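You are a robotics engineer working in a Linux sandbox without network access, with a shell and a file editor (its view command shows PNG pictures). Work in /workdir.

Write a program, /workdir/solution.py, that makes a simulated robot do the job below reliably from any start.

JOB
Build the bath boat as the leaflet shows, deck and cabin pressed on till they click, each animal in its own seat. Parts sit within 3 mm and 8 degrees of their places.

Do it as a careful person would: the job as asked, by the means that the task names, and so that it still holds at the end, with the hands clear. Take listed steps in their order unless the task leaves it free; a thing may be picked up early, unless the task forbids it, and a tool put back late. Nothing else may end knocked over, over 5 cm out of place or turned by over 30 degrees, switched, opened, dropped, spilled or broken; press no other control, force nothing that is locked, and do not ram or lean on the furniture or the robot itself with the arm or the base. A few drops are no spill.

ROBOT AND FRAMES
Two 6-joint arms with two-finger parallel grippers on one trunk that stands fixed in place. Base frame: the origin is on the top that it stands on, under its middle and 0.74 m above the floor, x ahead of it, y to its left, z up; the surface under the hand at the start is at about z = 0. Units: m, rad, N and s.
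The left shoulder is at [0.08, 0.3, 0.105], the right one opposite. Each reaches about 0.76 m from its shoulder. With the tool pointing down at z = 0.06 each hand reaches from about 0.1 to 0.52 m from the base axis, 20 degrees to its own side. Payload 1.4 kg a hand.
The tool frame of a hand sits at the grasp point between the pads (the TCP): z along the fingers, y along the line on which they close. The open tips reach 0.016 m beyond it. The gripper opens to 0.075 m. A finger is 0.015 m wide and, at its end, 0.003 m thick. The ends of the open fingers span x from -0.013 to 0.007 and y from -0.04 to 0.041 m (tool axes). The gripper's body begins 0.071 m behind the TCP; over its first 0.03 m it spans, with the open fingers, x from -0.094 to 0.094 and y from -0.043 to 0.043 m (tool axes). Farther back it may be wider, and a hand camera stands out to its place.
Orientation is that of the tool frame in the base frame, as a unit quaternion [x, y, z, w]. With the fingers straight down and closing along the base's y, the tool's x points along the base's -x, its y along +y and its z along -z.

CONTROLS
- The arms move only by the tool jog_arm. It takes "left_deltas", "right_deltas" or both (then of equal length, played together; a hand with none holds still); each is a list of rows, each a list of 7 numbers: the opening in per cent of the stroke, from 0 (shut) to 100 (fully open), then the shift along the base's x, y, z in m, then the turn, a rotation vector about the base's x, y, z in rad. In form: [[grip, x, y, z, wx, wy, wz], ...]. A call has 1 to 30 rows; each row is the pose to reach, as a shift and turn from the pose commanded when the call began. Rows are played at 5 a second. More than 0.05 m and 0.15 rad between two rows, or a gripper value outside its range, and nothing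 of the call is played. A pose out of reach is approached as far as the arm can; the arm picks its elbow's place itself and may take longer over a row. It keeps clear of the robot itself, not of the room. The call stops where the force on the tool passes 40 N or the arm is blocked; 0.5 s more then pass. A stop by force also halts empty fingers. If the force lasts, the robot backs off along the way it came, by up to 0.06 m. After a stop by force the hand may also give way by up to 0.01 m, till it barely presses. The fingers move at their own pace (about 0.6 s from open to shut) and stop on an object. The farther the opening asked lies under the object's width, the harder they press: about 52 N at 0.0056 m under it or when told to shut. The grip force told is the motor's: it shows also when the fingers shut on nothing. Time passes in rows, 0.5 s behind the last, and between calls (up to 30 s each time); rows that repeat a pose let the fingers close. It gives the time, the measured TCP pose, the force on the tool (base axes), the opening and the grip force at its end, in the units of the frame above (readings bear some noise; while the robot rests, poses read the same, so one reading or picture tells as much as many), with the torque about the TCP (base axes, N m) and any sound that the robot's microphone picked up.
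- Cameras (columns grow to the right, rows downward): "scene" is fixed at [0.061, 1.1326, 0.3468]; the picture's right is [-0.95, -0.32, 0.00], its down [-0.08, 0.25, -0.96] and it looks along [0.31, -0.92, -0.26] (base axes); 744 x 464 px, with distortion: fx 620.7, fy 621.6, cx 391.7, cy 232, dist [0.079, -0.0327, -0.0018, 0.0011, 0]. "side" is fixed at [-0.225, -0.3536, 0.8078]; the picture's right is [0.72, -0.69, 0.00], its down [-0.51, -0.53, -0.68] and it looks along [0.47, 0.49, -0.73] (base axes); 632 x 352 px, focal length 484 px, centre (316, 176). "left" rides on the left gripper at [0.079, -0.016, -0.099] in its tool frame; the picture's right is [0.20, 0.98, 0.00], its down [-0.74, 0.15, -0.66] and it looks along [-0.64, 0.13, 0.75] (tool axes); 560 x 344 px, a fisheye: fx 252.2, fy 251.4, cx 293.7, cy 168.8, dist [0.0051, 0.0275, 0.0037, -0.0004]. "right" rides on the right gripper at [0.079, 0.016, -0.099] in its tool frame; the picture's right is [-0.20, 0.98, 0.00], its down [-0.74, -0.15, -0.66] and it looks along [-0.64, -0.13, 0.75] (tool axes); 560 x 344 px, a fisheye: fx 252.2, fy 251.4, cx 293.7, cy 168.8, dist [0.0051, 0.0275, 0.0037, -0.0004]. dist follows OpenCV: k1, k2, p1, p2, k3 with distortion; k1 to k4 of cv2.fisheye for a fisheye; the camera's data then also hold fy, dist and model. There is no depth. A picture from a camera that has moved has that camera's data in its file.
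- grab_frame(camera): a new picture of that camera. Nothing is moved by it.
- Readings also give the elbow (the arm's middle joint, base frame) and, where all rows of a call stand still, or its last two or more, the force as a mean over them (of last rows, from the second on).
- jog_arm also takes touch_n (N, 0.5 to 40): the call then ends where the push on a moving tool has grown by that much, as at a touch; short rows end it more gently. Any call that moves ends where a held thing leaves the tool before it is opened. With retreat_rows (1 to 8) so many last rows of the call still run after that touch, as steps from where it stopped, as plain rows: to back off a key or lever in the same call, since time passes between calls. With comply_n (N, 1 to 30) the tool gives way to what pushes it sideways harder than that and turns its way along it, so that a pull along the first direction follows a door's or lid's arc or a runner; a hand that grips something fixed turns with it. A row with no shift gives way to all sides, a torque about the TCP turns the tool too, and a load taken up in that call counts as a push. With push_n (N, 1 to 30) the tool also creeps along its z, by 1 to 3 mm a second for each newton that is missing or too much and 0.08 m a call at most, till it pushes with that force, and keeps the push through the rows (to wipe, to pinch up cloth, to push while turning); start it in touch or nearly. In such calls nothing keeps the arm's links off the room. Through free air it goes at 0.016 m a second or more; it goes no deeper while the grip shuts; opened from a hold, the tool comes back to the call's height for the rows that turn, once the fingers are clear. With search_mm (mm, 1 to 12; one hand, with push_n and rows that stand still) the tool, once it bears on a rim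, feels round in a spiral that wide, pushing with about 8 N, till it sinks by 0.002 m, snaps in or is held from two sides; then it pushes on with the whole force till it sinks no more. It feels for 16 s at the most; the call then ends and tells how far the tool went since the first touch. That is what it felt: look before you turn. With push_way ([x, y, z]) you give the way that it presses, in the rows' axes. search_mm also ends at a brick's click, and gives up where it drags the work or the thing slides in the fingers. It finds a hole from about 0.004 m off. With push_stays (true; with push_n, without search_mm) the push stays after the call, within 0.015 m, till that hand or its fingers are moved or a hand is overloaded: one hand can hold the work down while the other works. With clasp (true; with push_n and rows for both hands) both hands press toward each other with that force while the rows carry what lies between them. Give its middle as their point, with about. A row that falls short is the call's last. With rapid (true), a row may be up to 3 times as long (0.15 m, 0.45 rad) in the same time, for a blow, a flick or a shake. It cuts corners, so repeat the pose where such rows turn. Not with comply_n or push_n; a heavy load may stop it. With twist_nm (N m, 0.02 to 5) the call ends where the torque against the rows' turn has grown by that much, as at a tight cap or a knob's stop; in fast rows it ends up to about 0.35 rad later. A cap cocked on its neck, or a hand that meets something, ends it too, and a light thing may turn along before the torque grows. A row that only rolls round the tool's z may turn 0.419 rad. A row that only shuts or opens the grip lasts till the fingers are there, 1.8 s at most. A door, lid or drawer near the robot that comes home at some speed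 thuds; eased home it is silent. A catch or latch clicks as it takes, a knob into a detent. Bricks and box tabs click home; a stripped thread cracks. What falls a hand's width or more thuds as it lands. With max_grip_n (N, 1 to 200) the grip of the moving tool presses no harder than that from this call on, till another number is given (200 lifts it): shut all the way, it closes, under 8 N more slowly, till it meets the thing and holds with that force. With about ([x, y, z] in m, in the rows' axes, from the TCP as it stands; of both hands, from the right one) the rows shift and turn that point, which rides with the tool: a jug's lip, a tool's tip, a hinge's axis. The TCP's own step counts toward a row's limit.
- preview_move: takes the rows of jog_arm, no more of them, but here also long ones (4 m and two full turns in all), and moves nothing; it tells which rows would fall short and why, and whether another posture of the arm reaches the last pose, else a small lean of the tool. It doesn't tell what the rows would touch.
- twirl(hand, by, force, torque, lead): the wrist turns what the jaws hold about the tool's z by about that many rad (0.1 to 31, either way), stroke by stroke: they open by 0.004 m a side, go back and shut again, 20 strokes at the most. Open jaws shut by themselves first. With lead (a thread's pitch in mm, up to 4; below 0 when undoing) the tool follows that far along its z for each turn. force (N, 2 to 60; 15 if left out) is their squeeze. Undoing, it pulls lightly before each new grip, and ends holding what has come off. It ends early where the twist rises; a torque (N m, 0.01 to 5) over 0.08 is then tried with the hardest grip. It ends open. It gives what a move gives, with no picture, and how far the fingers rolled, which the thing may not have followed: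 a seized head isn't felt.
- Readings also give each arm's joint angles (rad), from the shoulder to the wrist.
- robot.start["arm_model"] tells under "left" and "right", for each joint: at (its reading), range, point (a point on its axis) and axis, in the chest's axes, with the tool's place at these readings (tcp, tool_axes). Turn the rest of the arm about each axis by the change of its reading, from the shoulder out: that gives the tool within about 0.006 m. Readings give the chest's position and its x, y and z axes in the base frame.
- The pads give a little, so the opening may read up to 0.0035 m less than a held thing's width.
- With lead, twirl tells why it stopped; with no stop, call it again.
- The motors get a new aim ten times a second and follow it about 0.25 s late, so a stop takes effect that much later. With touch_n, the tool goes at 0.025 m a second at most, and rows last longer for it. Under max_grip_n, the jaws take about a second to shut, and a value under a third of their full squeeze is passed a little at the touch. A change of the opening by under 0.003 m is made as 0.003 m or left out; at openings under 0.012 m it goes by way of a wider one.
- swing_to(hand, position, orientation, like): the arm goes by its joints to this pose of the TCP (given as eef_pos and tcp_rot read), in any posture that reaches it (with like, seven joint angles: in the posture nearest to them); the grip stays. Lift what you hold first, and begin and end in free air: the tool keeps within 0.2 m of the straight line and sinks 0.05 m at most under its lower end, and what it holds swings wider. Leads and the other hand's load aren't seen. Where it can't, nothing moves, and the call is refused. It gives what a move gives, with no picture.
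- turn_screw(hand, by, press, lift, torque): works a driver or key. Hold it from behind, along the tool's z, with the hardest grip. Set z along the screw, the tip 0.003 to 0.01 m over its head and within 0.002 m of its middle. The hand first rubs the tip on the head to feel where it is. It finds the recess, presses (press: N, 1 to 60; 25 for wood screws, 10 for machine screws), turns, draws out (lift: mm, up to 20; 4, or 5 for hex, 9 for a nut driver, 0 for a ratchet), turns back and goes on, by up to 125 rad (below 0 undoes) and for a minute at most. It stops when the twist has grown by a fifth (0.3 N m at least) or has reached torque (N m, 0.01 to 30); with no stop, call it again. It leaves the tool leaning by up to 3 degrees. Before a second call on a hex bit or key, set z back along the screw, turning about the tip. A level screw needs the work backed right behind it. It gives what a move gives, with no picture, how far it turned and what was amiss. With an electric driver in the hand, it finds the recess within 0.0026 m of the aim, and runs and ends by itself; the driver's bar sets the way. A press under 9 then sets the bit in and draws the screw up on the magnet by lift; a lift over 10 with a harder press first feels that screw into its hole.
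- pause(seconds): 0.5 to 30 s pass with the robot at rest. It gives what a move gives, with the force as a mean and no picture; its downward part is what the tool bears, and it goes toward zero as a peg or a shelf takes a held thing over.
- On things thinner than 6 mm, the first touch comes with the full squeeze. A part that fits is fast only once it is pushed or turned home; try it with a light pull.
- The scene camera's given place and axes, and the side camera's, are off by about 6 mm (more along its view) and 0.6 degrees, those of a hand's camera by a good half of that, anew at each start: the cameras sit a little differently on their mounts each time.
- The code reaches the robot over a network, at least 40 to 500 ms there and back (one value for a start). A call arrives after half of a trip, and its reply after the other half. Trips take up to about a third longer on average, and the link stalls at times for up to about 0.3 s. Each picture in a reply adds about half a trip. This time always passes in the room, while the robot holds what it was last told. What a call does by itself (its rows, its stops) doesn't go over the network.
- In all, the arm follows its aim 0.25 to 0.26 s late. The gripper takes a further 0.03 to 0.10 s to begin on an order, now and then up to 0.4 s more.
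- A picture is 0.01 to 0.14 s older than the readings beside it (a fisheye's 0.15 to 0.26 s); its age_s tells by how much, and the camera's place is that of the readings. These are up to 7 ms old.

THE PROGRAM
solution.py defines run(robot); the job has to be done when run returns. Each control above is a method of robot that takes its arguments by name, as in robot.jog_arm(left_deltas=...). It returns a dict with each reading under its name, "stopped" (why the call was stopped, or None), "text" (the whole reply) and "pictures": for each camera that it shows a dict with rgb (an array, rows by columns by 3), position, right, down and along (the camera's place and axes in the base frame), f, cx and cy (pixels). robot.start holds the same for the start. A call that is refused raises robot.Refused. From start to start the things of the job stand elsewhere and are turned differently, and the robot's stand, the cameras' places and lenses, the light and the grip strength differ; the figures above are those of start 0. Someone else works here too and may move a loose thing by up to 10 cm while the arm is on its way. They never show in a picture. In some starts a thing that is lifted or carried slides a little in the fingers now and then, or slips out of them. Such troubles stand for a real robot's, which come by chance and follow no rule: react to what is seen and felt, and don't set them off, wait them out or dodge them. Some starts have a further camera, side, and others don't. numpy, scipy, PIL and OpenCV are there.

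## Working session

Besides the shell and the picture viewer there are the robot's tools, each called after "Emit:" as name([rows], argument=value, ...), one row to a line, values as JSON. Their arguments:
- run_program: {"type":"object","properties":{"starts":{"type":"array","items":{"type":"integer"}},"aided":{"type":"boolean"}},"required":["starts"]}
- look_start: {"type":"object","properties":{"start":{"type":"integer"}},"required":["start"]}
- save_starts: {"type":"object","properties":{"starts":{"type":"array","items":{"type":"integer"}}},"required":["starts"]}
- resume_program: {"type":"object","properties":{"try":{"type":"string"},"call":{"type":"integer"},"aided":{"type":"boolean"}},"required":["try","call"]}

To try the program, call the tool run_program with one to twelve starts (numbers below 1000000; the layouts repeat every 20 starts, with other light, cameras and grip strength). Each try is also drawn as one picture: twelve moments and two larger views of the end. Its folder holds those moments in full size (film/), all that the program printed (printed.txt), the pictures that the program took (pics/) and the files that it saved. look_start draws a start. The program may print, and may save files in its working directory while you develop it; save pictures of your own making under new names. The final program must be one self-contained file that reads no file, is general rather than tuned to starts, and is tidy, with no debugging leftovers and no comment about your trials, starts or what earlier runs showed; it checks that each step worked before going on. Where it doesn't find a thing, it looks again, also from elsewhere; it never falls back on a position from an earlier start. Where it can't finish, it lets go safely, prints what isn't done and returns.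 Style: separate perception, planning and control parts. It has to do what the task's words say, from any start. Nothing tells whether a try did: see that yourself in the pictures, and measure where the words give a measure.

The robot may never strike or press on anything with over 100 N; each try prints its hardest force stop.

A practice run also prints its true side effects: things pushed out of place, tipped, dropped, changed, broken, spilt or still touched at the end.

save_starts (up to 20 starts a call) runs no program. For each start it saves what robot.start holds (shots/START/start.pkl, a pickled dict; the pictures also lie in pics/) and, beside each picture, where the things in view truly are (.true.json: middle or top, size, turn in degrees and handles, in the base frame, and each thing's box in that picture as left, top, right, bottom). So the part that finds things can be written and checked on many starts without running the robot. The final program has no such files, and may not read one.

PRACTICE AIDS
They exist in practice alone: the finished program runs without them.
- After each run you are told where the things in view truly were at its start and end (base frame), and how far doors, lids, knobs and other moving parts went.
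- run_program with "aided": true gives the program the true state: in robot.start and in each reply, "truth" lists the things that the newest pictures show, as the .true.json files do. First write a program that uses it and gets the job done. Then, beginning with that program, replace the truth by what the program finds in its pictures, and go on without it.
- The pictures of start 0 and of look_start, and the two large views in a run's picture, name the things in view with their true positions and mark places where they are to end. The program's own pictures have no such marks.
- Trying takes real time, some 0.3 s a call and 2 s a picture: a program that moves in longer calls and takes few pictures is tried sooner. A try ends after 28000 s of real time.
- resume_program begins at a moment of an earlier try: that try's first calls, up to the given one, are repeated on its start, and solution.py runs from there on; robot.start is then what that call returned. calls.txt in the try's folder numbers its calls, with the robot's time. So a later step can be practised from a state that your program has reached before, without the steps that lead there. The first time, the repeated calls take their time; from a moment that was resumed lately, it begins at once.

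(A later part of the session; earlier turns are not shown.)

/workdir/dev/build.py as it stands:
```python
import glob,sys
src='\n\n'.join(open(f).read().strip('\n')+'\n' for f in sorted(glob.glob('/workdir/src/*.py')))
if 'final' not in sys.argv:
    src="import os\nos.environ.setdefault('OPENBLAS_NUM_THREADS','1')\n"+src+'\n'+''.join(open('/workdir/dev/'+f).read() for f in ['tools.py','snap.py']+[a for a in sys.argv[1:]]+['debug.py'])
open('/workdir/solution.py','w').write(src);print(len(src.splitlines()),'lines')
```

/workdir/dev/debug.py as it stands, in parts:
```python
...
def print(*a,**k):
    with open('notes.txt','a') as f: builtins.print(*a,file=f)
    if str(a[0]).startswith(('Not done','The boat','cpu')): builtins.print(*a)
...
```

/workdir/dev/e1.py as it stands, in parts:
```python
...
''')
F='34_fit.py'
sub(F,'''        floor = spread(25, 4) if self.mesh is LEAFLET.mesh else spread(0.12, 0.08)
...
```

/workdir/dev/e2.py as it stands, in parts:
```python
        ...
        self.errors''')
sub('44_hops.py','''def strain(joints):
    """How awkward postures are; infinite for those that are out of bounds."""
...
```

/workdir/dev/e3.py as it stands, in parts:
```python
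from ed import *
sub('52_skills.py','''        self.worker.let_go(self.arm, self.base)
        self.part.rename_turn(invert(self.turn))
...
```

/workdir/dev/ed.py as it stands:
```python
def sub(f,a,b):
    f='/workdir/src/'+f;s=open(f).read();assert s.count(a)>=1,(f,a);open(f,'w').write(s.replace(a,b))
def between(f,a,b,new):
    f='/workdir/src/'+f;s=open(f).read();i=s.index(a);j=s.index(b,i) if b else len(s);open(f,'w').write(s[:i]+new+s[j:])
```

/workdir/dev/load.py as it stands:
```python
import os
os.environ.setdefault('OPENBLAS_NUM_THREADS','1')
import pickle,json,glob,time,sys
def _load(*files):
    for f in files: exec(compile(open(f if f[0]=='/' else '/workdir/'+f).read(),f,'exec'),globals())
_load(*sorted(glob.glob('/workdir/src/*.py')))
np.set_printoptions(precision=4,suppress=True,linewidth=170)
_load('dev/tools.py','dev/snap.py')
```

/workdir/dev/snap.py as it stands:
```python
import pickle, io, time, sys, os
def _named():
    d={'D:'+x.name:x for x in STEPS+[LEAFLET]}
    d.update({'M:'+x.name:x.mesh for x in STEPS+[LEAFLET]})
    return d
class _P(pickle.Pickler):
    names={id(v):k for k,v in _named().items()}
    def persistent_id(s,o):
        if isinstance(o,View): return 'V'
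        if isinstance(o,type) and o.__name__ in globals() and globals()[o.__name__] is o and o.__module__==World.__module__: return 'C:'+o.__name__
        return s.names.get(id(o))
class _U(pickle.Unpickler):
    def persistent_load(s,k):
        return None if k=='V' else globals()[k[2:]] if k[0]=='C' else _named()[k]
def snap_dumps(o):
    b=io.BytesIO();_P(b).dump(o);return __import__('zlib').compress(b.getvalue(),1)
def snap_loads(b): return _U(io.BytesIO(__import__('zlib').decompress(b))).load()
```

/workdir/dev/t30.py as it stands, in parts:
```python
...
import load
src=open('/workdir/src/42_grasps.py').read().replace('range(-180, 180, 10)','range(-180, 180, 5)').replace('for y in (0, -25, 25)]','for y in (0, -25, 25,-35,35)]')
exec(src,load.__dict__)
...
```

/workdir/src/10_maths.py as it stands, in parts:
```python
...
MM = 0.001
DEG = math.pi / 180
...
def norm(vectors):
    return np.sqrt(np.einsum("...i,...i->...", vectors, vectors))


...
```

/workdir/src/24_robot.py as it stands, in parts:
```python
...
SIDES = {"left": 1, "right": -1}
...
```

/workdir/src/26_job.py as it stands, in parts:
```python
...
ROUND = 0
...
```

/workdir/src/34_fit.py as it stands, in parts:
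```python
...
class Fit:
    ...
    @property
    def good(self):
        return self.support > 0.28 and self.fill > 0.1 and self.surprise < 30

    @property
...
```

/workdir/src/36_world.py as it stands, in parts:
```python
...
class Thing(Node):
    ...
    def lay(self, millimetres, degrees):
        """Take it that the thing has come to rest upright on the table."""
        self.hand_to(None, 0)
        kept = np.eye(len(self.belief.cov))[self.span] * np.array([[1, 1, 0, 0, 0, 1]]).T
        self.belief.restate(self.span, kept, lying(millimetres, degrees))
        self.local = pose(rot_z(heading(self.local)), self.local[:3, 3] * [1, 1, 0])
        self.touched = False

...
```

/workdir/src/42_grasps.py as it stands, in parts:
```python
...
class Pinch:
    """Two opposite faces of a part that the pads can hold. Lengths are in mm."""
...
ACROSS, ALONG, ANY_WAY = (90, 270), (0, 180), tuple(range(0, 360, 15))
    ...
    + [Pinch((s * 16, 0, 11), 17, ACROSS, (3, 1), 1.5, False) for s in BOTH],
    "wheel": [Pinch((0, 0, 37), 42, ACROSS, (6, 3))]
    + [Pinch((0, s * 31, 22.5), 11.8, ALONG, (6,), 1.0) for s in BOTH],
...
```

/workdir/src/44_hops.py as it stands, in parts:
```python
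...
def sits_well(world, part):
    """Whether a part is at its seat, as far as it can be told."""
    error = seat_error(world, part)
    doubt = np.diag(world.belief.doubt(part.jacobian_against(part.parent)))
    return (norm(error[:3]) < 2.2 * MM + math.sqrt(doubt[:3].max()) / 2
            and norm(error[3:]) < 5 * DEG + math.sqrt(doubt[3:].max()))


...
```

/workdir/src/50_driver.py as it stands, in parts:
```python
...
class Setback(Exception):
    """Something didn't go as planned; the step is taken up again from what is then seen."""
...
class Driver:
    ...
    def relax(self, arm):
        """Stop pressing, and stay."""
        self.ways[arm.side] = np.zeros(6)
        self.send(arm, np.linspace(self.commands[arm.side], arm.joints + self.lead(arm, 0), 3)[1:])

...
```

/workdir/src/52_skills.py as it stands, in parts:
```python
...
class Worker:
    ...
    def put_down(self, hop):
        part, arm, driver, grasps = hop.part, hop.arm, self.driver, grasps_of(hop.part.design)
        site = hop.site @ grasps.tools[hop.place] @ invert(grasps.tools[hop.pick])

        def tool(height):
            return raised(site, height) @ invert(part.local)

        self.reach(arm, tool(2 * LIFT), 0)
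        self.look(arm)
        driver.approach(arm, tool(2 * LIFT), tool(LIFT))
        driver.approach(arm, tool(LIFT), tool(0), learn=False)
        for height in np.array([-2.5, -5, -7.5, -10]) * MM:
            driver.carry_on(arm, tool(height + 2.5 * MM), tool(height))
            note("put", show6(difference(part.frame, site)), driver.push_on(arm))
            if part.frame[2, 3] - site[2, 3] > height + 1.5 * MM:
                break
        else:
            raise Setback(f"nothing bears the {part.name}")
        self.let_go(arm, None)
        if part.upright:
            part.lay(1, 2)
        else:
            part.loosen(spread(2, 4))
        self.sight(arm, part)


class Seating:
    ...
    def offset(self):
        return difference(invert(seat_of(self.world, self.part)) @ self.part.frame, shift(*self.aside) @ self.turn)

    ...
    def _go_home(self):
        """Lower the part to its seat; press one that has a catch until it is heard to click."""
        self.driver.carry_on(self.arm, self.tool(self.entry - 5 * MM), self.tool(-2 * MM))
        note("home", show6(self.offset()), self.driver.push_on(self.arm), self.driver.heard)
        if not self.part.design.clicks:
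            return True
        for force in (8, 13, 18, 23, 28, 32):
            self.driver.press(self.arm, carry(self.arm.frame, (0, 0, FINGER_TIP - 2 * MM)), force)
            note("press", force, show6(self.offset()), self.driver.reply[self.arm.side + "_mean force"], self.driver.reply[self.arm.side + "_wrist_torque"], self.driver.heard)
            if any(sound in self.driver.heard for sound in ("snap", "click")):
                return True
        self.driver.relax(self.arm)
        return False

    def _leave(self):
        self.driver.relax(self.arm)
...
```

```bash
cd /workdir/dev; cat > e5.py <<'EOF'
from ed import *
sub('34_fit.py','return self.support > 0.28 and self.fill > 0.1 and self.surprise < 30','return self.support > 0.28 and self.fill > 0.1 - 3 * (self.support - 0.28) and self.surprise < 30')
sub('34_fit.py','''    def good(self):
''','''    def good(self):
        """Whether the mesh is there. Clear edges make up for colours that a shadow has dulled."""
''')
sub('42_grasps.py','Pinch((0, 0, 37), 42, ACROSS, (6, 3))','Pinch((0, 0, 38.5), 42, ACROSS, (5, 3))')
sub('52_skills.py','''            raise Setback(f"nothing bears the {part.name}")
''','''            raise Setback(f"nothing bears the {part.name}")
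        driver.relax(arm)
''')
sub('52_skills.py','''        self.driver.relax(self.arm)
        if self.part.design.turns != ROUND:''','''        self.driver.relax(self.arm)
        dragged = norm(self.offset()[:2]) / MM
        self.boat.lay(dragged / 2, dragged / 2)
        if self.part.design.turns != ROUND:''')
sub('44_hops.py','norm(error[3:]) < 5 * DEG','norm(error[3:] * [1, 1, 1.25]) < 5 * DEG')
EOF
PYTHONPATH=. python3 e5.py; cat > t52.py <<'EOF'
# true movement of held parts in the fingers between calls, and moves of loose parts with no hand near
from load import *
for d in sorted(glob.glob('/workdir/runs/0[12]*/log.pkl')):
    L=pickle.load(open(d,'rb'));out=[];prev={};pos={}
    for n,name,kw,r in L:
        if 'left_eef_pos' in r: R=r
        if r.get('stopped'): out.append('#%d stop %s'%(n,r['stopped'][:40]))
        if 'heard' in r and r['heard'] and 'snap' not in str(r['heard']): out.append('#%d heard %s'%(n,r['heard']))
        for t in r.get('truth',[]) if name=='jog_arm' else []:
            if t['name']=='boat funnel': continue
            c=np.array(t['centre']);k=t['name']
            near=min(norm(c-R[s+'_eef_pos']) for s in SIDES)
            if k in pos and norm(c-pos[k][0])>.015 and c[2]<.04 and pos[k][0][2]<.04 and min(near,pos[k][1])>.05: out.append('#%d moved %s %.0f'%(n,k,norm(c-pos[k][0])/MM))
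            pos[k]=(c,near)
    if len(L)>100: print(d[14:-8],len(L),'; '.join(out)[:260])
EOF
python3 t52.py; grep -hE "^    (shift|recovered)" ../runs/0{18,20,22}*/notes.txt | awk '{s=$0; sub(/.*\[/,"",s); split(s,a," "); if (a[1]^2+a[2]^2+a[3]^2>16) print}' | head -40
```

```text
010_start18 442 #69 moved boat hull 17; #69 moved ballast weight 20
012_start18 242 
013_start18 296 #223 stop stopped in row 3 (left hand): the force 
013_start9 319 #162 stop stopped in row 5 (right hand): the force
014_start18 638 #530 moved flag mast 51
015_start20 727 
015_start24 2340 #111 heard thud, thud
018_start21 287 
018_start25 475 
018_start26 560 
018_start27 589 
018_start29 113 #89 stop stopped in row 6 (right hand): the held 
018_start31 522 #31 stop stopped in row 12 (right hand): the arm ; #146 stop stopped in row 3 (right hand): the arm w; #292 stop stopped in row 4 (right hand): the arm w
019_start0 442 
020_start40 458 
020_start43 527 
020_start44 517 
020_start48 663 #14 moved boat hull 93
020_start49 587 
020_start50 701 
020_start51 588 
021_start0 1531 
022_start61 549 
022_start62 579 
022_start63 418 
022_start65 544 
022_start71 629 #86 moved paddle wheel 75; #102 moved paddle wheel 48
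022_start77 374 
    recovered deck [-4.2 1.2 -2.6 | 0.2 0.5 0.2]
    recovered wheel [3.1 3.4 0.3 | -0.0 -0.1 1.2]
    shift cabin 223.9 0.22 0.48 [0.5 -0.6 -5.3 | -1.6 -1.6 0.7]
    recovered fox [-0.2 4.0 -0.3 | 0.0 0.0 5.1]
    shift fox 2.9 0.54 0.51 [0.5 4.8 0.8 | 6.4 -0.8 -0.5]
    recovered hull [-5.5 -1.3 -2.0 | -0.3 -0.2 -0.1]
    recovered hood [-3.1 -3.1 0.8 | -0.2 0.1 0.3]
    recovered lifebuoy [-5.4 -2.5 -0.4 | -0.0 0.0 0.1]
    recovered wheel [-7.0 -1.3 -0.4 | -0.0 0.1 -0.8]
    recovered roof [-9.1 -3.5 -0.1 | -0.0 0.0 0.7]
    recovered roof [2.0 -7.5 -1.0 | 0.0 -0.1 -0.2]
    recovered cabin [-27.6 7.5 0.3 | 0.0 -0.8 4.3]
    recovered giraffe [25.6 19.6 2.0 | 0.1 -0.9 3.2]
    recovered roof [-26.8 21.2 -0.3 | -0.0 0.1 3.3]
    recovered fox [-20.7 10.8 0.3 | -0.1 -0.3 -0.5]
    recovered mast [-14.8 7.5 -0.3 | -0.0 -0.1 -3.2]
    recovered mast [13.2 -7.1 0.3 | -0.6 -0.6 4.9]
    recovered ballast [26.3 -16.4 0.5 | -0.1 -0.0 -1.2]
    recovered aft funnel [-17.7 6.5 -0.5 | -0.0 0.1 8.6]
    recovered fore funnel [26.1 -14.3 0.2 | 0.1 -0.0 -6.0]
    recovered lifebuoy [16.3 3.1 3.8 | 0.1 -0.5 -1.4]
    recovered lion [12.6 5.6 0.8 | 0.5 -0.0 0.3]
    recovered lion [-9.2 -4.7 -1.4 | -0.0 -0.3 -0.9]
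    recovered lion [-8.2 4.9 -0.6 | -0.4 0.7 -4.1]
    recovered lion [9.1 -5.5 -0.7 | 0.3 -0.1 4.2]
    recovered fox [8.9 -2.4 0.2 | 0.0 -0.0 -9.1]
    recovered fox [-5.5 4.4 -0.0 | -0.0 -0.0 0.5]
    shift roof 4.9 0.3 0.3 [-2.7 5.0 1.3 | 0.5 0.4 -1.5]
    shift roof 5.5 0.28 0.29 [-2.6 5.5 -0.2 | 3.0 1.5 0.3]
    recovered aft funnel [-24.2 9.8 -1.1 | 0.2 -0.3 -11.1]
    recovered hull [22.8 -2.8 -0.2 | 0.9 0.8 -1.4]
    recovered deck [2.5 2.9 -6.9 | 0.7 1.4 0.7]
    recovered hood [19.6 -3.3 -0.5 | 0.1 -0.1 -0.1]
    recovered aft funnel [14.8 0.6 0.3 | -0.0 0.1 0.1]
    recovered fore funnel [14.4 0.5 -0.1 | 0.1 0.1 1.2]
    recovered lion [25.8 10.1 0.0 | -0.0 0.0 -0.2]
    recovered lifebuoy [19.3 0.4 0.1 | 0.0 0.0 -0.7]
    recovered cabin [18.3 0.8 2.0 | -0.7 -0.5 0.1]
    recovered fox [16.0 -0.2 -1.3 | -0.4 -0.1 -7.6]
    recovered roof [-7.4 0.6 1.9 | -0.1 -0.6 -0.9]
```

```bash
cd /workdir/dev; python3 - <<'EOF'
from load import *
L=pickle.load(open('/workdir/runs/018_start29/log.pkl','rb'))
for n,name,kw,r in L[80:92]:
    print(n,name,r.get('stopped'),r.get('right_width'),r.get('heard'),[(t['centre'],t['tilt']) for t in r.get('truth',[]) if 'ballast' in t['name']])
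EOF
grep -vE "overrun" ../runs/018_start29/notes.txt | grep -B10 -A3 -m3 "^At the" | cut -c1-130 | tail -24; grep -c recovered ../runs/02[02]*/notes.txt | tr '\n' ' '; grep -h -B1 -A2 -E "recovered (giraffe|lion|hood)" ../runs/022*/notes.txt | cut -c1-140 | head -30
```

```text
81 grab_frame None None None [([0.43, -0.046, 0.012], 0)]
82 jog_arm None 0.0421 None [([0.43, -0.046, 0.012], 0)]
83 grab_frame None None None [([0.43, -0.046, 0.012], 0)]
84 jog_arm None 0.0418 None [([0.43, -0.046, 0.012], 0)]
85 grab_frame None None None [([0.43, -0.046, 0.012], 0)]
86 jog_arm None 0.0288 None [([0.43, -0.046, 0.012], 0)]
87 jog_arm None 0.0288 None [([0.43, -0.046, 0.012], 0)]
88 grab_frame None None None [([0.43, -0.046, 0.012], 0)]
89 jog_arm stopped in row 6 (right hand): the held thing left the tool; the commanded pose is now the measured one 0.0 None [([0.43, -0.046, 0.012], 0)]
90 jog_arm None 0.0 None [([0.43, -0.046, 0.012], 0)]
91 jog_arm None 0.0 None [([0.43, -0.046, 0.012], 0)]
92 jog_arm None 0.0 None [([0.43, -0.046, 0.012], 0)]
    seated True [1.4 -0.1 1.3 | 0.4 -1.4 -0.3]
    == wheel deck r w31 tilt40 r0.62 c6.0 via(0.15,0.00)
    #81 r t188 0.5s fits:dec4,whe4,roo3
    #83 r t192 0.1s fits:dec4,whe4,roo3
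    pick error [4.0 2.1 26.0 | 0.3 0.1 0.3]
    #85 r t195 0.1s fits:dec4,whe4,roo3
    pick error [0.6 0.6 1.6 | 0.2 0.0 0.0]
    width 0.0288 0.030600000000000002
    #88 r t199 0.4s fits:whe4,roo3 DENIED deck
    in hand [-0.3 -0.1 1.2 | -0.1 0.2 -0.0]
At the wheel: the deck has slipped out.
    mishap 
    == wheel None None
    #93 r t211 1.0s fits:hul4,whe5,roo4,lif5,mas6
At the wheel: no grasp is in reach.
    mishap 
    == wheel None None
    #98 l t225 0.9s fits:whe4,roo5,lif6
At the wheel: no grasp is in reach.
    mishap 
    == wheel None None
    #104 r t240 0.8s fits:hul4,bal6,hoo6,whe5,cab5,fun6,fun6
../runs/020_start40/notes.txt:4 ../runs/020_start41/notes.txt:0 ../runs/020_start42/notes.txt:0 ../runs/020_start43/notes.txt:17 ../runs/020_start44/notes.txt:1 ../runs/020_start48/notes.txt:0 ../runs/020_start49/notes.txt:12 ../runs/020_start50/notes.txt:2 ../runs/020_start51/notes.txt:4 ../runs/020_start52/notes.txt:0 ../runs/020_start53/notes.txt:0 ../runs/020_start54/notes.txt:0 ../runs/022_start61/notes.txt:15 ../runs/022_start62/notes.txt:1 ../runs/022_start63/notes.txt:4 ../runs/022_start65/notes.txt:3 ../runs/022_start71/notes.txt:4 ../runs/022_start77/notes.txt:1     in hand [-1.0 1.4 1.1 | -0.0 0.7 -0.8]
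    recovered giraffe [-2.5 3.2 -0.0 | -0.0 -0.0 2.0]
    recovered lion [1.1 6.5 -0.6 | 0.1 0.1 0.6]
    #227 r t456 0.6s fits:roo4,hoo5,dec4,cab6,fun5,gir4,lio6,lea4
    overrun [  1.   6. -10.   8.   9.   3.] [-1. -1.  1. -1.  1. -1.] [0.8 -0.8 0.5 | -0.5 0.1 -0.3]
    recovered lion [-1.3 -3.2 -0.3 | 0.0 0.1 -0.5]
    #229 r t460 0.6s fits:roo4,dec4,hoo5,cab7,fun5,gir4,lio6,lea3
    overrun [-0. -1.  2. -1.  4.  0.] [-1. -1.  1. -1.  1. -1.] [-0.0 -0.8 -0.4 | -0.2 -0.1 -0.1]
--
    == lion lion r w24 tilt30 r0.55 c3.0 via(0.45,-0.40)
    recovered lion [-5.7 6.0 3.2 | -0.1 -0.3 -0.7]
    #363 r t726 0.4s fits:lio6
    overrun [-1. -5.  5. -1.  6. -0.] [ 1.  1. -1. -1.  1.  1.] [-0.5 -1.6 1.1 | -0.3 -0.1 -0.2]
--
    width 0.0251 0.024100000000000003
    recovered giraffe [0.9 -1.1 1.1 | 0.5 0.3 -0.8]
    #420 r t828 0.5s fits:mas5,fun4,fun4,roo4,hoo7,lio7,gir4
    in hand [2.0 -0.2 -1.1 | -0.2 0.3 0.6]
--
    overrun [-3. -1.  6.  4. 10. -7.] [ 1.  1. -1. -1.  1.  1.] [3.2 2.0 -2.2 | 0.4 -0.7 0.3]
    recovered lion [1.0 4.1 -1.4 | 0.1 -0.1 -4.2]
    #309 l t583 0.2s fits:lio6
    pick error [0.7 2.5 24.4 | 3.5 0.5 2.9]
--
    == giraffe giraffe l w24 tilt10 r0.43 c0.2
    recovered giraffe [-0.6 -0.2 -0.5 | -0.0 -0.0 14.7]
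    #545 l t1170 0.2s fits:gir5,fox5,lea5
    overrun [ 0. -1. -2.  1. -1. -5.] [-1.  1.  1. -1.  1. -1.] [-0.1 0.0 1.1 | -0.1 0.0 -0.3]
```

```bash
cd /workdir/dev; python3 build.py; cat > chk.py <<'EOF'
# chk.py BATCH : true final errors of each part against the hull, from the aided log, and the setbacks
from load import *
import collections,re
for d in sorted(glob.glob('/workdir/runs/%s*'%sys.argv[1])):
    if not os.path.exists(d+'/notes.txt'): continue
    lines=[l.strip() for l in open(d+'/notes.txt') if l.startswith(('At the','The ','Not done','cpu'))]
    print(os.path.basename(d),'|',' '.join('%s%s'%(l,'x%d'%c if c>1 else '') for l,c in collections.Counter(lines).items()))
EOF
```

```text
3238 lines
```

Emit:
run_program(starts=[66,67,72,73,74,75,76,97], aided=true)

```text
start 66: the program ran to its end; ended at 1091 s after 570 calls; force stops 0; side effects: none; picture: runs/023_start66/film.png
truly, at the start (base frame, m): boat hull middle [0.388, 0.095, 0.02], turned -132.0 degrees; ballast weight middle [0.379, -0.083, 0.008], turned 61.0 degrees; paddle wheel middle [0.576, 0.277, 0.022], turned -117.0 degrees; wheel hood middle [0.168, -0.061, 0.008], turned 144.0 degrees; cabin roof middle [0.58, 0.43, 0.012], turned -65.0 degrees; boat funnel middle [0.361, -0.161, 0.017], turned -152.0 degrees; boat funnel middle [0.254, -0.244, 0.017], turned -51.0 degrees; flag mast middle [0.461, -0.009, 0.034], turned 168.0 degrees; toy lifebuoy middle [0.282, -0.1, 0.005], turned 58.0 degrees; toy lion middle [0.292, 0.137, 0.026], turned 68.0 degrees; toy giraffe middle [0.319, -0.246, 0.035], turned -78.0 degrees; toy fox middle [0.401, -0.282, 0.027], turned 40.0 degrees; boat deck middle [0.613, 0.138, 0.013], turned -135.0 degrees;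 boat cabin middle [0.136, 0.133, 0.017], turned 173.0 degrees; boat leaflet middle [0.591, -0.121, 0.133], turned -137.0 degrees
truly, at the end (base frame, m): boat hull middle [0.358, 0.249, 0.02], turned -44.0 degrees; ballast weight middle [0.366, 0.242, 0.012], turned 136.0 degrees; paddle wheel middle [0.28, 0.322, 0.03], turned 136.0 degrees; wheel hood middle [0.28, 0.323, 0.053], turned -44.0 degrees; cabin roof middle [0.33, 0.275, 0.085], turned -44.0 degrees; boat funnel middle [0.315, 0.291, 0.102], turned -111.0 degrees; boat funnel middle [0.347, 0.261, 0.102], turned 5.0 degrees; flag mast middle [0.324, 0.281, 0.119], turned -44.0 degrees; toy lifebuoy middle [0.434, 0.175, 0.05], turned 91.0 degrees; toy lion middle [0.404, 0.205, 0.071], turned -47.0 degrees; toy giraffe middle [0.39, 0.248, 0.08], turned -43.0 degrees; toy fox middle [0.361, 0.217, 0.072], turned -44.0 degrees; boat deck middle [0.358, 0.249, 0.048], turned -44.0 degrees; boat cabin middle [0.33, 0.275, 0.062], turned 136.0 degrees; boat leaflet middle [0.591, -0.121, 0.133], turned -137.0 degrees
The boat is built.
cpu 194.154206779 calls 570

start 67: the program ran to its end; ended at 1113 s after 519 calls; force stops 0; side effects: none; picture: runs/023_start67/film.png
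truly, at the start (base frame, m): boat hull middle [0.382, 0.068, 0.02], turned -136.0 degrees; ballast weight middle [0.401, -0.045, 0.008], turned -52.0 degrees; paddle wheel middle [0.249, 0.118, 0.022], turned 145.0 degrees; wheel hood middle [0.324, -0.141, 0.008], turned -139.0 degrees; cabin roof middle [0.586, 0.373, 0.012], turned -179.0 degrees; boat funnel middle [0.088, 0.025, 0.017], turned -87.0 degrees; boat funnel middle [0.498, 0.184, 0.017], turned 159.0 degrees; flag mast middle [0.153, -0.11, 0.034], turned -50.0 degrees; toy lifebuoy middle [0.487, 0.323, 0.005], turned 135.0 degrees; toy lion middle [0.212, -0.068, 0.026], turned -69.0 degrees; toy giraffe middle [0.143, 0.225, 0.035], turned -152.0 degrees; toy fox middle [0.08, -0.039, 0.027], turned -71.0 degrees; boat deck middle [0.558, 0.065, 0.013], turned -139.0 degrees; boat cabin middle [-0.078, -0.114, 0.017], turned -170.0 degrees; boat leaflet middle [0.603, -0.135, 0.133], turned -136.0 degrees
truly, at the end (base frame, m): boat hull middle [0.345, 0.248, 0.02], turned -60.0 degrees; ballast weight middle [0.351, 0.238, 0.012], turned -60.0 degrees; paddle wheel middle [0.292, 0.34, 0.03], turned 120.0 degrees; wheel hood middle [0.292, 0.34, 0.053], turned -61.0 degrees; cabin roof middle [0.325, 0.281, 0.085], turned 119.0 degrees; boat funnel middle [0.336, 0.262, 0.102], turned 57.0 degrees; boat funnel middle [0.314, 0.3, 0.102], turned 169.0 degrees; flag mast middle [0.321, 0.288, 0.119], turned -60.0 degrees; toy lifebuoy middle [0.397, 0.155, 0.05], turned 119.0 degrees; toy lion middle [0.376, 0.192, 0.071], turned -62.0 degrees; toy giraffe middle [0.375, 0.237, 0.08], turned -61.0 degrees; toy fox middle [0.338, 0.216, 0.072], turned -61.0 degrees; boat deck middle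 [0.345, 0.248, 0.048], turned -61.0 degrees; boat cabin middle [0.326, 0.281, 0.062], turned 119.0 degrees
The boat is built.
cpu 180.924874547 calls 519

start 72: the program ran to its end; ended at 928 s after 478 calls; force stops 0; side effects: none; picture: runs/023_start72/film.png
truly, at the start (base frame, m): boat hull middle [0.436, 0.134, 0.02], turned -139.0 degrees; ballast weight middle [0.268, 0.007, 0.008], turned -16.0 degrees; paddle wheel middle [0.445, 0.423, 0.022], turned -164.0 degrees; wheel hood middle [0.268, -0.169, 0.008], turned -57.0 degrees; cabin roof middle [0.589, 0.525, 0.012], turned 151.0 degrees; boat funnel middle [0.196, 0.082, 0.017], turned -178.0 degrees; boat funnel middle [0.307, 0.121, 0.017], turned 164.0 degrees; flag mast middle [0.269, 0.234, 0.034], turned -125.0 degrees; toy lifebuoy middle [0.4, 0.294, 0.005], turned 132.0 degrees; toy lion middle [0.326, -0.314, 0.026], turned -170.0 degrees; toy giraffe middle [0.344, 0.25, 0.035], turned 27.0 degrees; toy fox middle [0.104, 0.18, 0.027], turned -81.0 degrees; boat deck middle [0.616, 0.15, 0.013], turned -135.0 degrees; boat cabin middle [0.417, -0.054, 0.017], turned -17.0 degrees; boat leaflet middle [0.571, -0.164, 0.133], turned -135.0 degrees
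truly, at the end (base frame, m): boat hull middle [0.436, 0.133, 0.02], turned -139.0 degrees; ballast weight middle [0.428, 0.126, 0.012], turned 41.0 degrees; paddle wheel middle [0.517, 0.204, 0.03], turned -139.0 degrees; wheel hood middle [0.517, 0.203, 0.053], turned 41.0 degrees; cabin roof middle [0.465, 0.158, 0.085], turned 41.0 degrees; boat funnel middle [0.481, 0.172, 0.102], turned -131.0 degrees; boat funnel middle [0.448, 0.143, 0.102], turned 174.0 degrees; flag mast middle [0.472, 0.163, 0.119], turned -143.0 degrees; toy lifebuoy middle [0.356, 0.063, 0.05], turned 117.0 degrees; toy lion middle [0.388, 0.091, 0.071], turned -138.0 degrees; toy giraffe middle [0.432, 0.101, 0.08], turned -137.0 degrees; toy fox middle [0.404, 0.132, 0.072], turned -139.0 degrees; boat deck middle [0.437, 0.133, 0.048], turned -139.0 degrees; boat cabin middle [0.465, 0.158, 0.062], turned 41.0 degrees
The boat is built.
cpu 176.415585169 calls 478

start 73: the program ran to its end; ended at 908 s after 479 calls; force stops 0; side effects: none; picture: runs/023_start73/film.png
truly, at the start (base frame, m): boat hull middle [0.366, 0.29, 0.02], turned -90.0 degrees; ballast weight middle [0.283, 0.324, 0.008], turned -125.0 degrees; paddle wheel middle [0.316, 0.517, 0.022], turned -106.0 degrees; wheel hood middle [0.276, -0.201, 0.008], turned -27.0 degrees; cabin roof middle [0.292, 0.636, 0.012], turned 140.0 degrees; boat funnel middle [0.447, 0.079, 0.017], turned -169.0 degrees; boat funnel middle [0.428, 0.124, 0.017], turned 81.0 degrees; flag mast middle [0.464, 0.195, 0.034], turned -58.0 degrees; toy lifebuoy middle [0.22, 0.401, 0.005], turned -35.0 degrees; toy lion middle [0.498, -0.014, 0.026], turned 169.0 degrees; toy giraffe middle [0.202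, 0.058, 0.035], turned 45.0 degrees; toy fox middle [0.302, 0.124, 0.027], turned 39.0 degrees; boat deck middle [0.477, 0.473, 0.013], turned -89.0 degrees; boat cabin middle [0.331, 0.052, 0.017], turned 99.0 degrees; boat leaflet middle [0.664, 0.271, 0.133], turned -88.0 degrees
truly, at the end (base frame, m): boat hull middle [0.352, 0.248, 0.02], turned 30.0 degrees; ballast weight middle [0.361, 0.253, 0.012], turned -150.0 degrees; paddle wheel middle [0.259, 0.194, 0.03], turned -150.0 degrees; wheel hood middle [0.258, 0.195, 0.053], turned 30.0 degrees; cabin roof middle [0.318, 0.229, 0.085], turned 30.0 degrees; boat funnel middle [0.337, 0.24, 0.102], turned -153.0 degrees; boat funnel middle [0.299, 0.219, 0.102], turned 97.0 degrees; flag mast middle [0.311, 0.225, 0.119], turned 30.0 degrees; toy lifebuoy middle [0.444, 0.3, 0.05], turned -45.0 degrees; toy lion middle [0.407, 0.28, 0.071], turned 28.0 degrees; toy giraffe middle [0.362, 0.278, 0.08], turned 29.0 degrees; toy fox middle [0.384, 0.242, 0.072], turned 29.0 degrees; boat deck middle [0.351, 0.247, 0.048], turned 30.0 degrees; boat cabin middle [0.318, 0.229, 0.062], turned -150.0 degrees
The boat is built.
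cpu 161.974851377 calls 479

start 74: the program ran to its end; ended at 1057 s after 430 calls; force stops 0; side effects: none; picture: runs/023_start74/film.png
truly, at the start (base frame, m): boat hull middle [0.324, 0.267, 0.02], turned -81.0 degrees; ballast weight middle [0.447, 0.206, 0.008], turned 38.0 degrees; paddle wheel middle [0.276, 0.71, 0.022], turned -63.0 degrees; wheel hood middle [0.314, -0.056, 0.008], turned -119.0 degrees; cabin roof middle [0.168, 0.532, 0.012], turned 4.0 degrees; boat funnel middle [0.215, 0.174, 0.017], turned 62.0 degrees; boat funnel middle [0.604, 0.014, 0.017], turned -3.0 degrees; flag mast middle [0.207, -0.122, 0.034], turned 22.0 degrees; toy lifebuoy middle [0.284, 0.078, 0.005], turned -27.0 degrees; toy lion middle [0.434, 0.314, 0.026], turned -104.0 degrees; toy giraffe middle [0.46, 0.033, 0.035], turned -162.0 degrees; toy fox middle [0.406, 0.074, 0.027], turned -26.0 degrees; boat deck middle [0.372, 0.535, 0.013], turned -24.0 degrees; boat cabin middle [0.496, -0.1, 0.017], turned -77.0 degrees; boat leaflet middle [0.654, 0.26, 0.133], turned -94.0 degrees
truly, at the end (base frame, m): boat hull middle [0.322, 0.328, 0.02], turned -105.0 degrees; ballast weight middle [0.338, 0.312, 0.017], turned -133.0 degrees; paddle wheel middle [0.211, 0.672, 0.023], turned -62.0 degrees; wheel hood middle [0.314, -0.056, 0.008], turned -119.0 degrees; cabin roof middle [0.168, 0.532, 0.012], turned 4.0 degrees; boat funnel middle [0.215, 0.174, 0.017], turned 62.0 degrees; boat funnel middle [0.604, 0.014, 0.017], turned -3.0 degrees; flag mast middle [0.207, -0.122, 0.034], turned 22.0 degrees; toy lifebuoy middle [0.284, 0.078, 0.005], turned -27.0 degrees; toy lion middle [0.434, 0.314, 0.026], turned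 -104.0 degrees; toy giraffe middle [0.46, 0.033, 0.035], turned -162.0 degrees; toy fox middle [0.406, 0.074, 0.027], turned -26.0 degrees; boat deck middle [0.372, 0.535, 0.013], turned -24.0 degrees; boat cabin middle [0.496, -0.1, 0.017], turned -77.0 degrees
Not done: ballast, wheel, deck, hood, cabin, roof, aft funnel, fore funnel, mast, lifebuoy, lion, giraffe, fox
cpu 254.795834478 calls 430

start 75: the program ran to its end; ended at 1095 s after 521 calls; force stops 0; side effects: none; picture: runs/023_start75/film.png
truly, at the start (base frame, m): boat hull middle [0.236, 0.209, 0.02], turned -100.0 degrees; ballast weight middle [0.326, -0.224, 0.008], turned 139.0 degrees; paddle wheel middle [0.094, 0.127, 0.022], turned 31.0 degrees; wheel hood middle [0.406, -0.042, 0.008], turned -97.0 degrees; cabin roof middle [0.232, 0.541, 0.012], turned 49.0 degrees; boat funnel middle [0.338, 0.188, 0.017], turned -129.0 degrees; boat funnel middle [0.449, 0.223, 0.017], turned 97.0 degrees; flag mast middle [0.371, -0.345, 0.034], turned -11.0 degrees; toy lifebuoy middle [0.118, 0.454, 0.005], turned 115.0 degrees; toy lion middle [0.242, -0.158, 0.026], turned 98.0 degrees; toy giraffe middle [0.204, 0.016, 0.035], turned 124.0 degrees; toy fox middle [0.103, -0.061, 0.027], turned -67.0 degrees; boat deck middle [0.484, 0.513, 0.013], turned -172.0 degrees; boat cabin middle [0.526, -0.265, 0.017], turned 40.0 degrees; boat leaflet middle [0.618, 0.114, 0.133], turned -89.0 degrees
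truly, at the end (base frame, m): boat hull middle [0.32, 0.348, 0.02], turned 136.0 degrees; ballast weight middle [0.313, 0.355, 0.012], turned 136.0 degrees; paddle wheel middle [0.398, 0.273, 0.03], turned -44.0 degrees; wheel hood middle [0.398, 0.274, 0.053], turned -44.0 degrees; cabin roof middle [0.348, 0.321, 0.085], turned -43.0 degrees; boat funnel middle [0.331, 0.336, 0.102], turned -88.0 degrees; boat funnel middle [0.364, 0.305, 0.102], turned 100.0 degrees; flag mast middle [0.353, 0.315, 0.119], turned 137.0 degrees; toy lifebuoy middle [0.243, 0.421, 0.05], turned 46.0 degrees; toy lion middle [0.275, 0.391, 0.071], turned 136.0 degrees; toy giraffe middle [0.288, 0.349, 0.08], turned 136.0 degrees; toy fox middle [0.318, 0.38, 0.072], turned 137.0 degrees; boat deck middle [0.321, 0.347, 0.048], turned 136.0 degrees; boat cabin middle [0.348, 0.321, 0.062], turned 136.0 degrees
The boat is built.
cpu 187.81806391 calls 521

start 76: the program ran to its end; ended at 1210 s after 627 calls; force stops 0; side effects: none; picture: runs/023_start76/film.png
truly, at the start (base frame, m): boat hull middle [0.287, 0.316, 0.02], turned 129.0 degrees; ballast weight middle [0.215, 0.167, 0.008], turned 166.0 degrees; paddle wheel middle [0.505, 0.381, 0.022], turned -24.0 degrees; wheel hood middle [0.146, -0.149, 0.008], turned -58.0 degrees; cabin roof middle [0.663, 0.585, 0.012], turned 95.0 degrees; boat funnel middle [0.238, -0.015, 0.017], turned -32.0 degrees; boat funnel middle [0.348, -0.283, 0.017], turned -27.0 degrees; flag mast middle [0.036, -0.094, 0.034], turned 33.0 degrees; toy lifebuoy middle [0.573, 0.332, 0.005], turned 13.0 degrees; toy lion middle [0.43, 0.052, 0.026], turned 106.0 degrees; toy giraffe middle [0.314, 0.053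, 0.035], turned 58.0 degrees; toy fox middle [0.162, 0.231, 0.027], turned 142.0 degrees; boat deck middle [0.589, 0.186, 0.013], turned -140.0 degrees; boat cabin middle [0.334, -0.086, 0.017], turned 152.0 degrees; boat leaflet middle [0.597, -0.046, 0.133], turned -135.0 degrees
truly, at the end (base frame, m): boat hull middle [0.349, 0.291, 0.02], turned 120.0 degrees; ballast weight middle [0.344, 0.3, 0.012], turned -60.0 degrees; paddle wheel middle [0.403, 0.198, 0.03], turned -60.0 degrees; wheel hood middle [0.403, 0.199, 0.053], turned 121.0 degrees; cabin roof middle [0.368, 0.258, 0.085], turned 120.0 degrees; boat funnel middle [0.356, 0.277, 0.102], turned -9.0 degrees; boat funnel middle [0.379, 0.239, 0.102], turned 60.0 degrees; flag mast middle [0.372, 0.251, 0.119], turned 120.0 degrees; toy lifebuoy middle [0.295, 0.383, 0.05], turned 134.0 degrees; toy lion middle [0.317, 0.346, 0.071], turned 121.0 degrees; toy giraffe middle [0.318, 0.301, 0.08], turned 120.0 degrees; toy fox middle [0.356, 0.323, 0.072], turned 117.0 degrees; boat deck middle [0.349, 0.291, 0.048], turned 120.0 degrees; boat cabin middle [0.368, 0.258, 0.062], turned 120.0 degrees
The boat is built.
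cpu 197.569009012 calls 627

start 97: the program ran to its end; ended at 868 s after 433 calls; force stops 0; side effects: none; picture: runs/023_start97/film.png
truly, at the start (base frame, m): boat hull middle [0.429, 0.123, 0.02], turned -135.0 degrees; ballast weight middle [0.105, -0.195, 0.008], turned -145.0 degrees; paddle wheel middle [0.456, -0.011, 0.022], turned 92.0 degrees; wheel hood middle [0.271, 0.131, 0.008], turned 168.0 degrees; cabin roof middle [0.567, 0.309, 0.012], turned 52.0 degrees; boat funnel middle [0.211, -0.145, 0.017], turned 64.0 degrees; boat funnel middle [0.263, -0.166, 0.017], turned 89.0 degrees; flag mast middle [0.417, 0.231, 0.034], turned -63.0 degrees; toy lifebuoy middle [0.378, 0.31, 0.005], turned -131.0 degrees; toy lion middle [0.066, -0.074, 0.026], turned 134.0 degrees; toy giraffe middle [0.161, -0.084, 0.035], turned 44.0 degrees; toy fox middle [0.408, -0.095, 0.027], turned -78.0 degrees; boat deck middle [0.658, 0.17, 0.013], turned -133.0 degrees; boat cabin middle [0.343, -0.138, 0.017], turned 62.0 degrees; boat leaflet middle [0.612, -0.106, 0.133], turned -135.0 degrees
truly, at the end (base frame, m): boat hull middle [0.213, 0.023, 0.02], turned -29.0 degrees; ballast weight middle [0.222, 0.017, 0.012], turned -29.0 degrees; paddle wheel middle [0.12, 0.075, 0.03], turned -29.0 degrees; wheel hood middle [0.119, 0.075, 0.053], turned 151.0 degrees; cabin roof middle [0.18, 0.041, 0.085], turned -29.0 degrees; boat funnel middle [0.211, -0.145, 0.017], turned 64.0 degrees; boat funnel middle [0.263, -0.166, 0.017], turned 89.0 degrees; flag mast middle [0.417, 0.231, 0.034], turned -63.0 degrees; toy lifebuoy middle [0.378, 0.31, 0.005], turned -131.0 degrees; toy lion middle [0.066, -0.074, 0.026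], turned 134.0 degrees; toy giraffe middle [0.161, -0.084, 0.035], turned 44.0 degrees; toy fox middle [0.408, -0.095, 0.027], turned -78.0 degrees; boat deck middle [0.213, 0.023, 0.048], turned -29.0 degrees; boat cabin middle [0.179, 0.042, 0.062], turned -29.0 degrees; boat leaflet middle [0.612, -0.106, 0.133], turned -135.0 degrees
Not done: aft funnel, fore funnel, mast, lifebuoy, lion, giraffe, fox
cpu 175.571080619 calls 433
```

```bash
cd /workdir/dev && python3 chk.py 023 2>&1 | head -120
```

```text
023_start66 | At the hull: the hull isn't seen where it was.x2 At the deck: the deck isn't seen where it was.x2 At the hood: the left arm finds no way. The boat is built. cpu 194.154206779 calls 570
023_start67 | The boat is built. cpu 180.924874547 calls 519
023_start72 | The boat is built. cpu 176.415585169 calls 478
023_start73 | The boat is built. cpu 161.974851377 calls 479
023_start74 | At the hull: the hull isn't seen where it was. At the ballast: the ballast has slipped out.x2 At the ballast: the wheel lies otherwise than planned for. At the ballast: the ballast isn't seen where it was. At the ballast: the ballast isn't to be seen.x2 Not done: ballast, wheel, deck, hood, cabin, roof, aft funnel, fore funnel, mast, lifebuoy, lion, giraffe, fox cpu 254.795834478 calls 430
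023_start75 | The boat is built. cpu 187.81806391 calls 521
023_start76 | At the ballast: the ballast has slipped out. At the deck: the fingers don't get to the deck. The boat is built. cpu 197.569009012 calls 627
023_start97 | At the hull: the fingers missed the hull.x2 At the wheel: the wheel lies otherwise than planned for. At the aft funnel: no grasp is in reach.x4 Not done: aft funnel, fore funnel, mast, lifebuoy, lion, giraffe, fox cpu 175.571080619 calls 433
```

```bash
cd /workdir && wc -l src/* && wc -l runs/023_start74/notes.txt runs/023_start97/notes.txt && cat runs/023_start74/printed.txt | tail -20 && cat runs/023_start97/printed.txt | tail -20
```

```text
    14 src/00_header.py
   116 src/10_maths.py
   261 src/20_mesh.py
   115 src/22_shapes.py
   110 src/24_robot.py
    44 src/26_job.py
    28 src/28_palette.py
   199 src/30_view.py
   160 src/32_belief.py
   192 src/34_fit.py
   152 src/35_detect.py
   431 src/36_world.py
   171 src/40_room.py
   112 src/42_grasps.py
   292 src/44_hops.py
    89 src/46_scout.py
   175 src/50_driver.py
   258 src/52_skills.py
   167 src/60_job.py
  3086 total
  223 runs/023_start74/notes.txt
  415 runs/023_start97/notes.txt
  638 total
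Not done: ballast, wheel, deck, hood, cabin, roof, aft funnel, fore funnel, mast, lifebuoy, lion, giraffe, fox
cpu 254.795834478 calls 430
Not done: aft funnel, fore funnel, mast, lifebuoy, lion, giraffe, fox
cpu 175.571080619 calls 433
```

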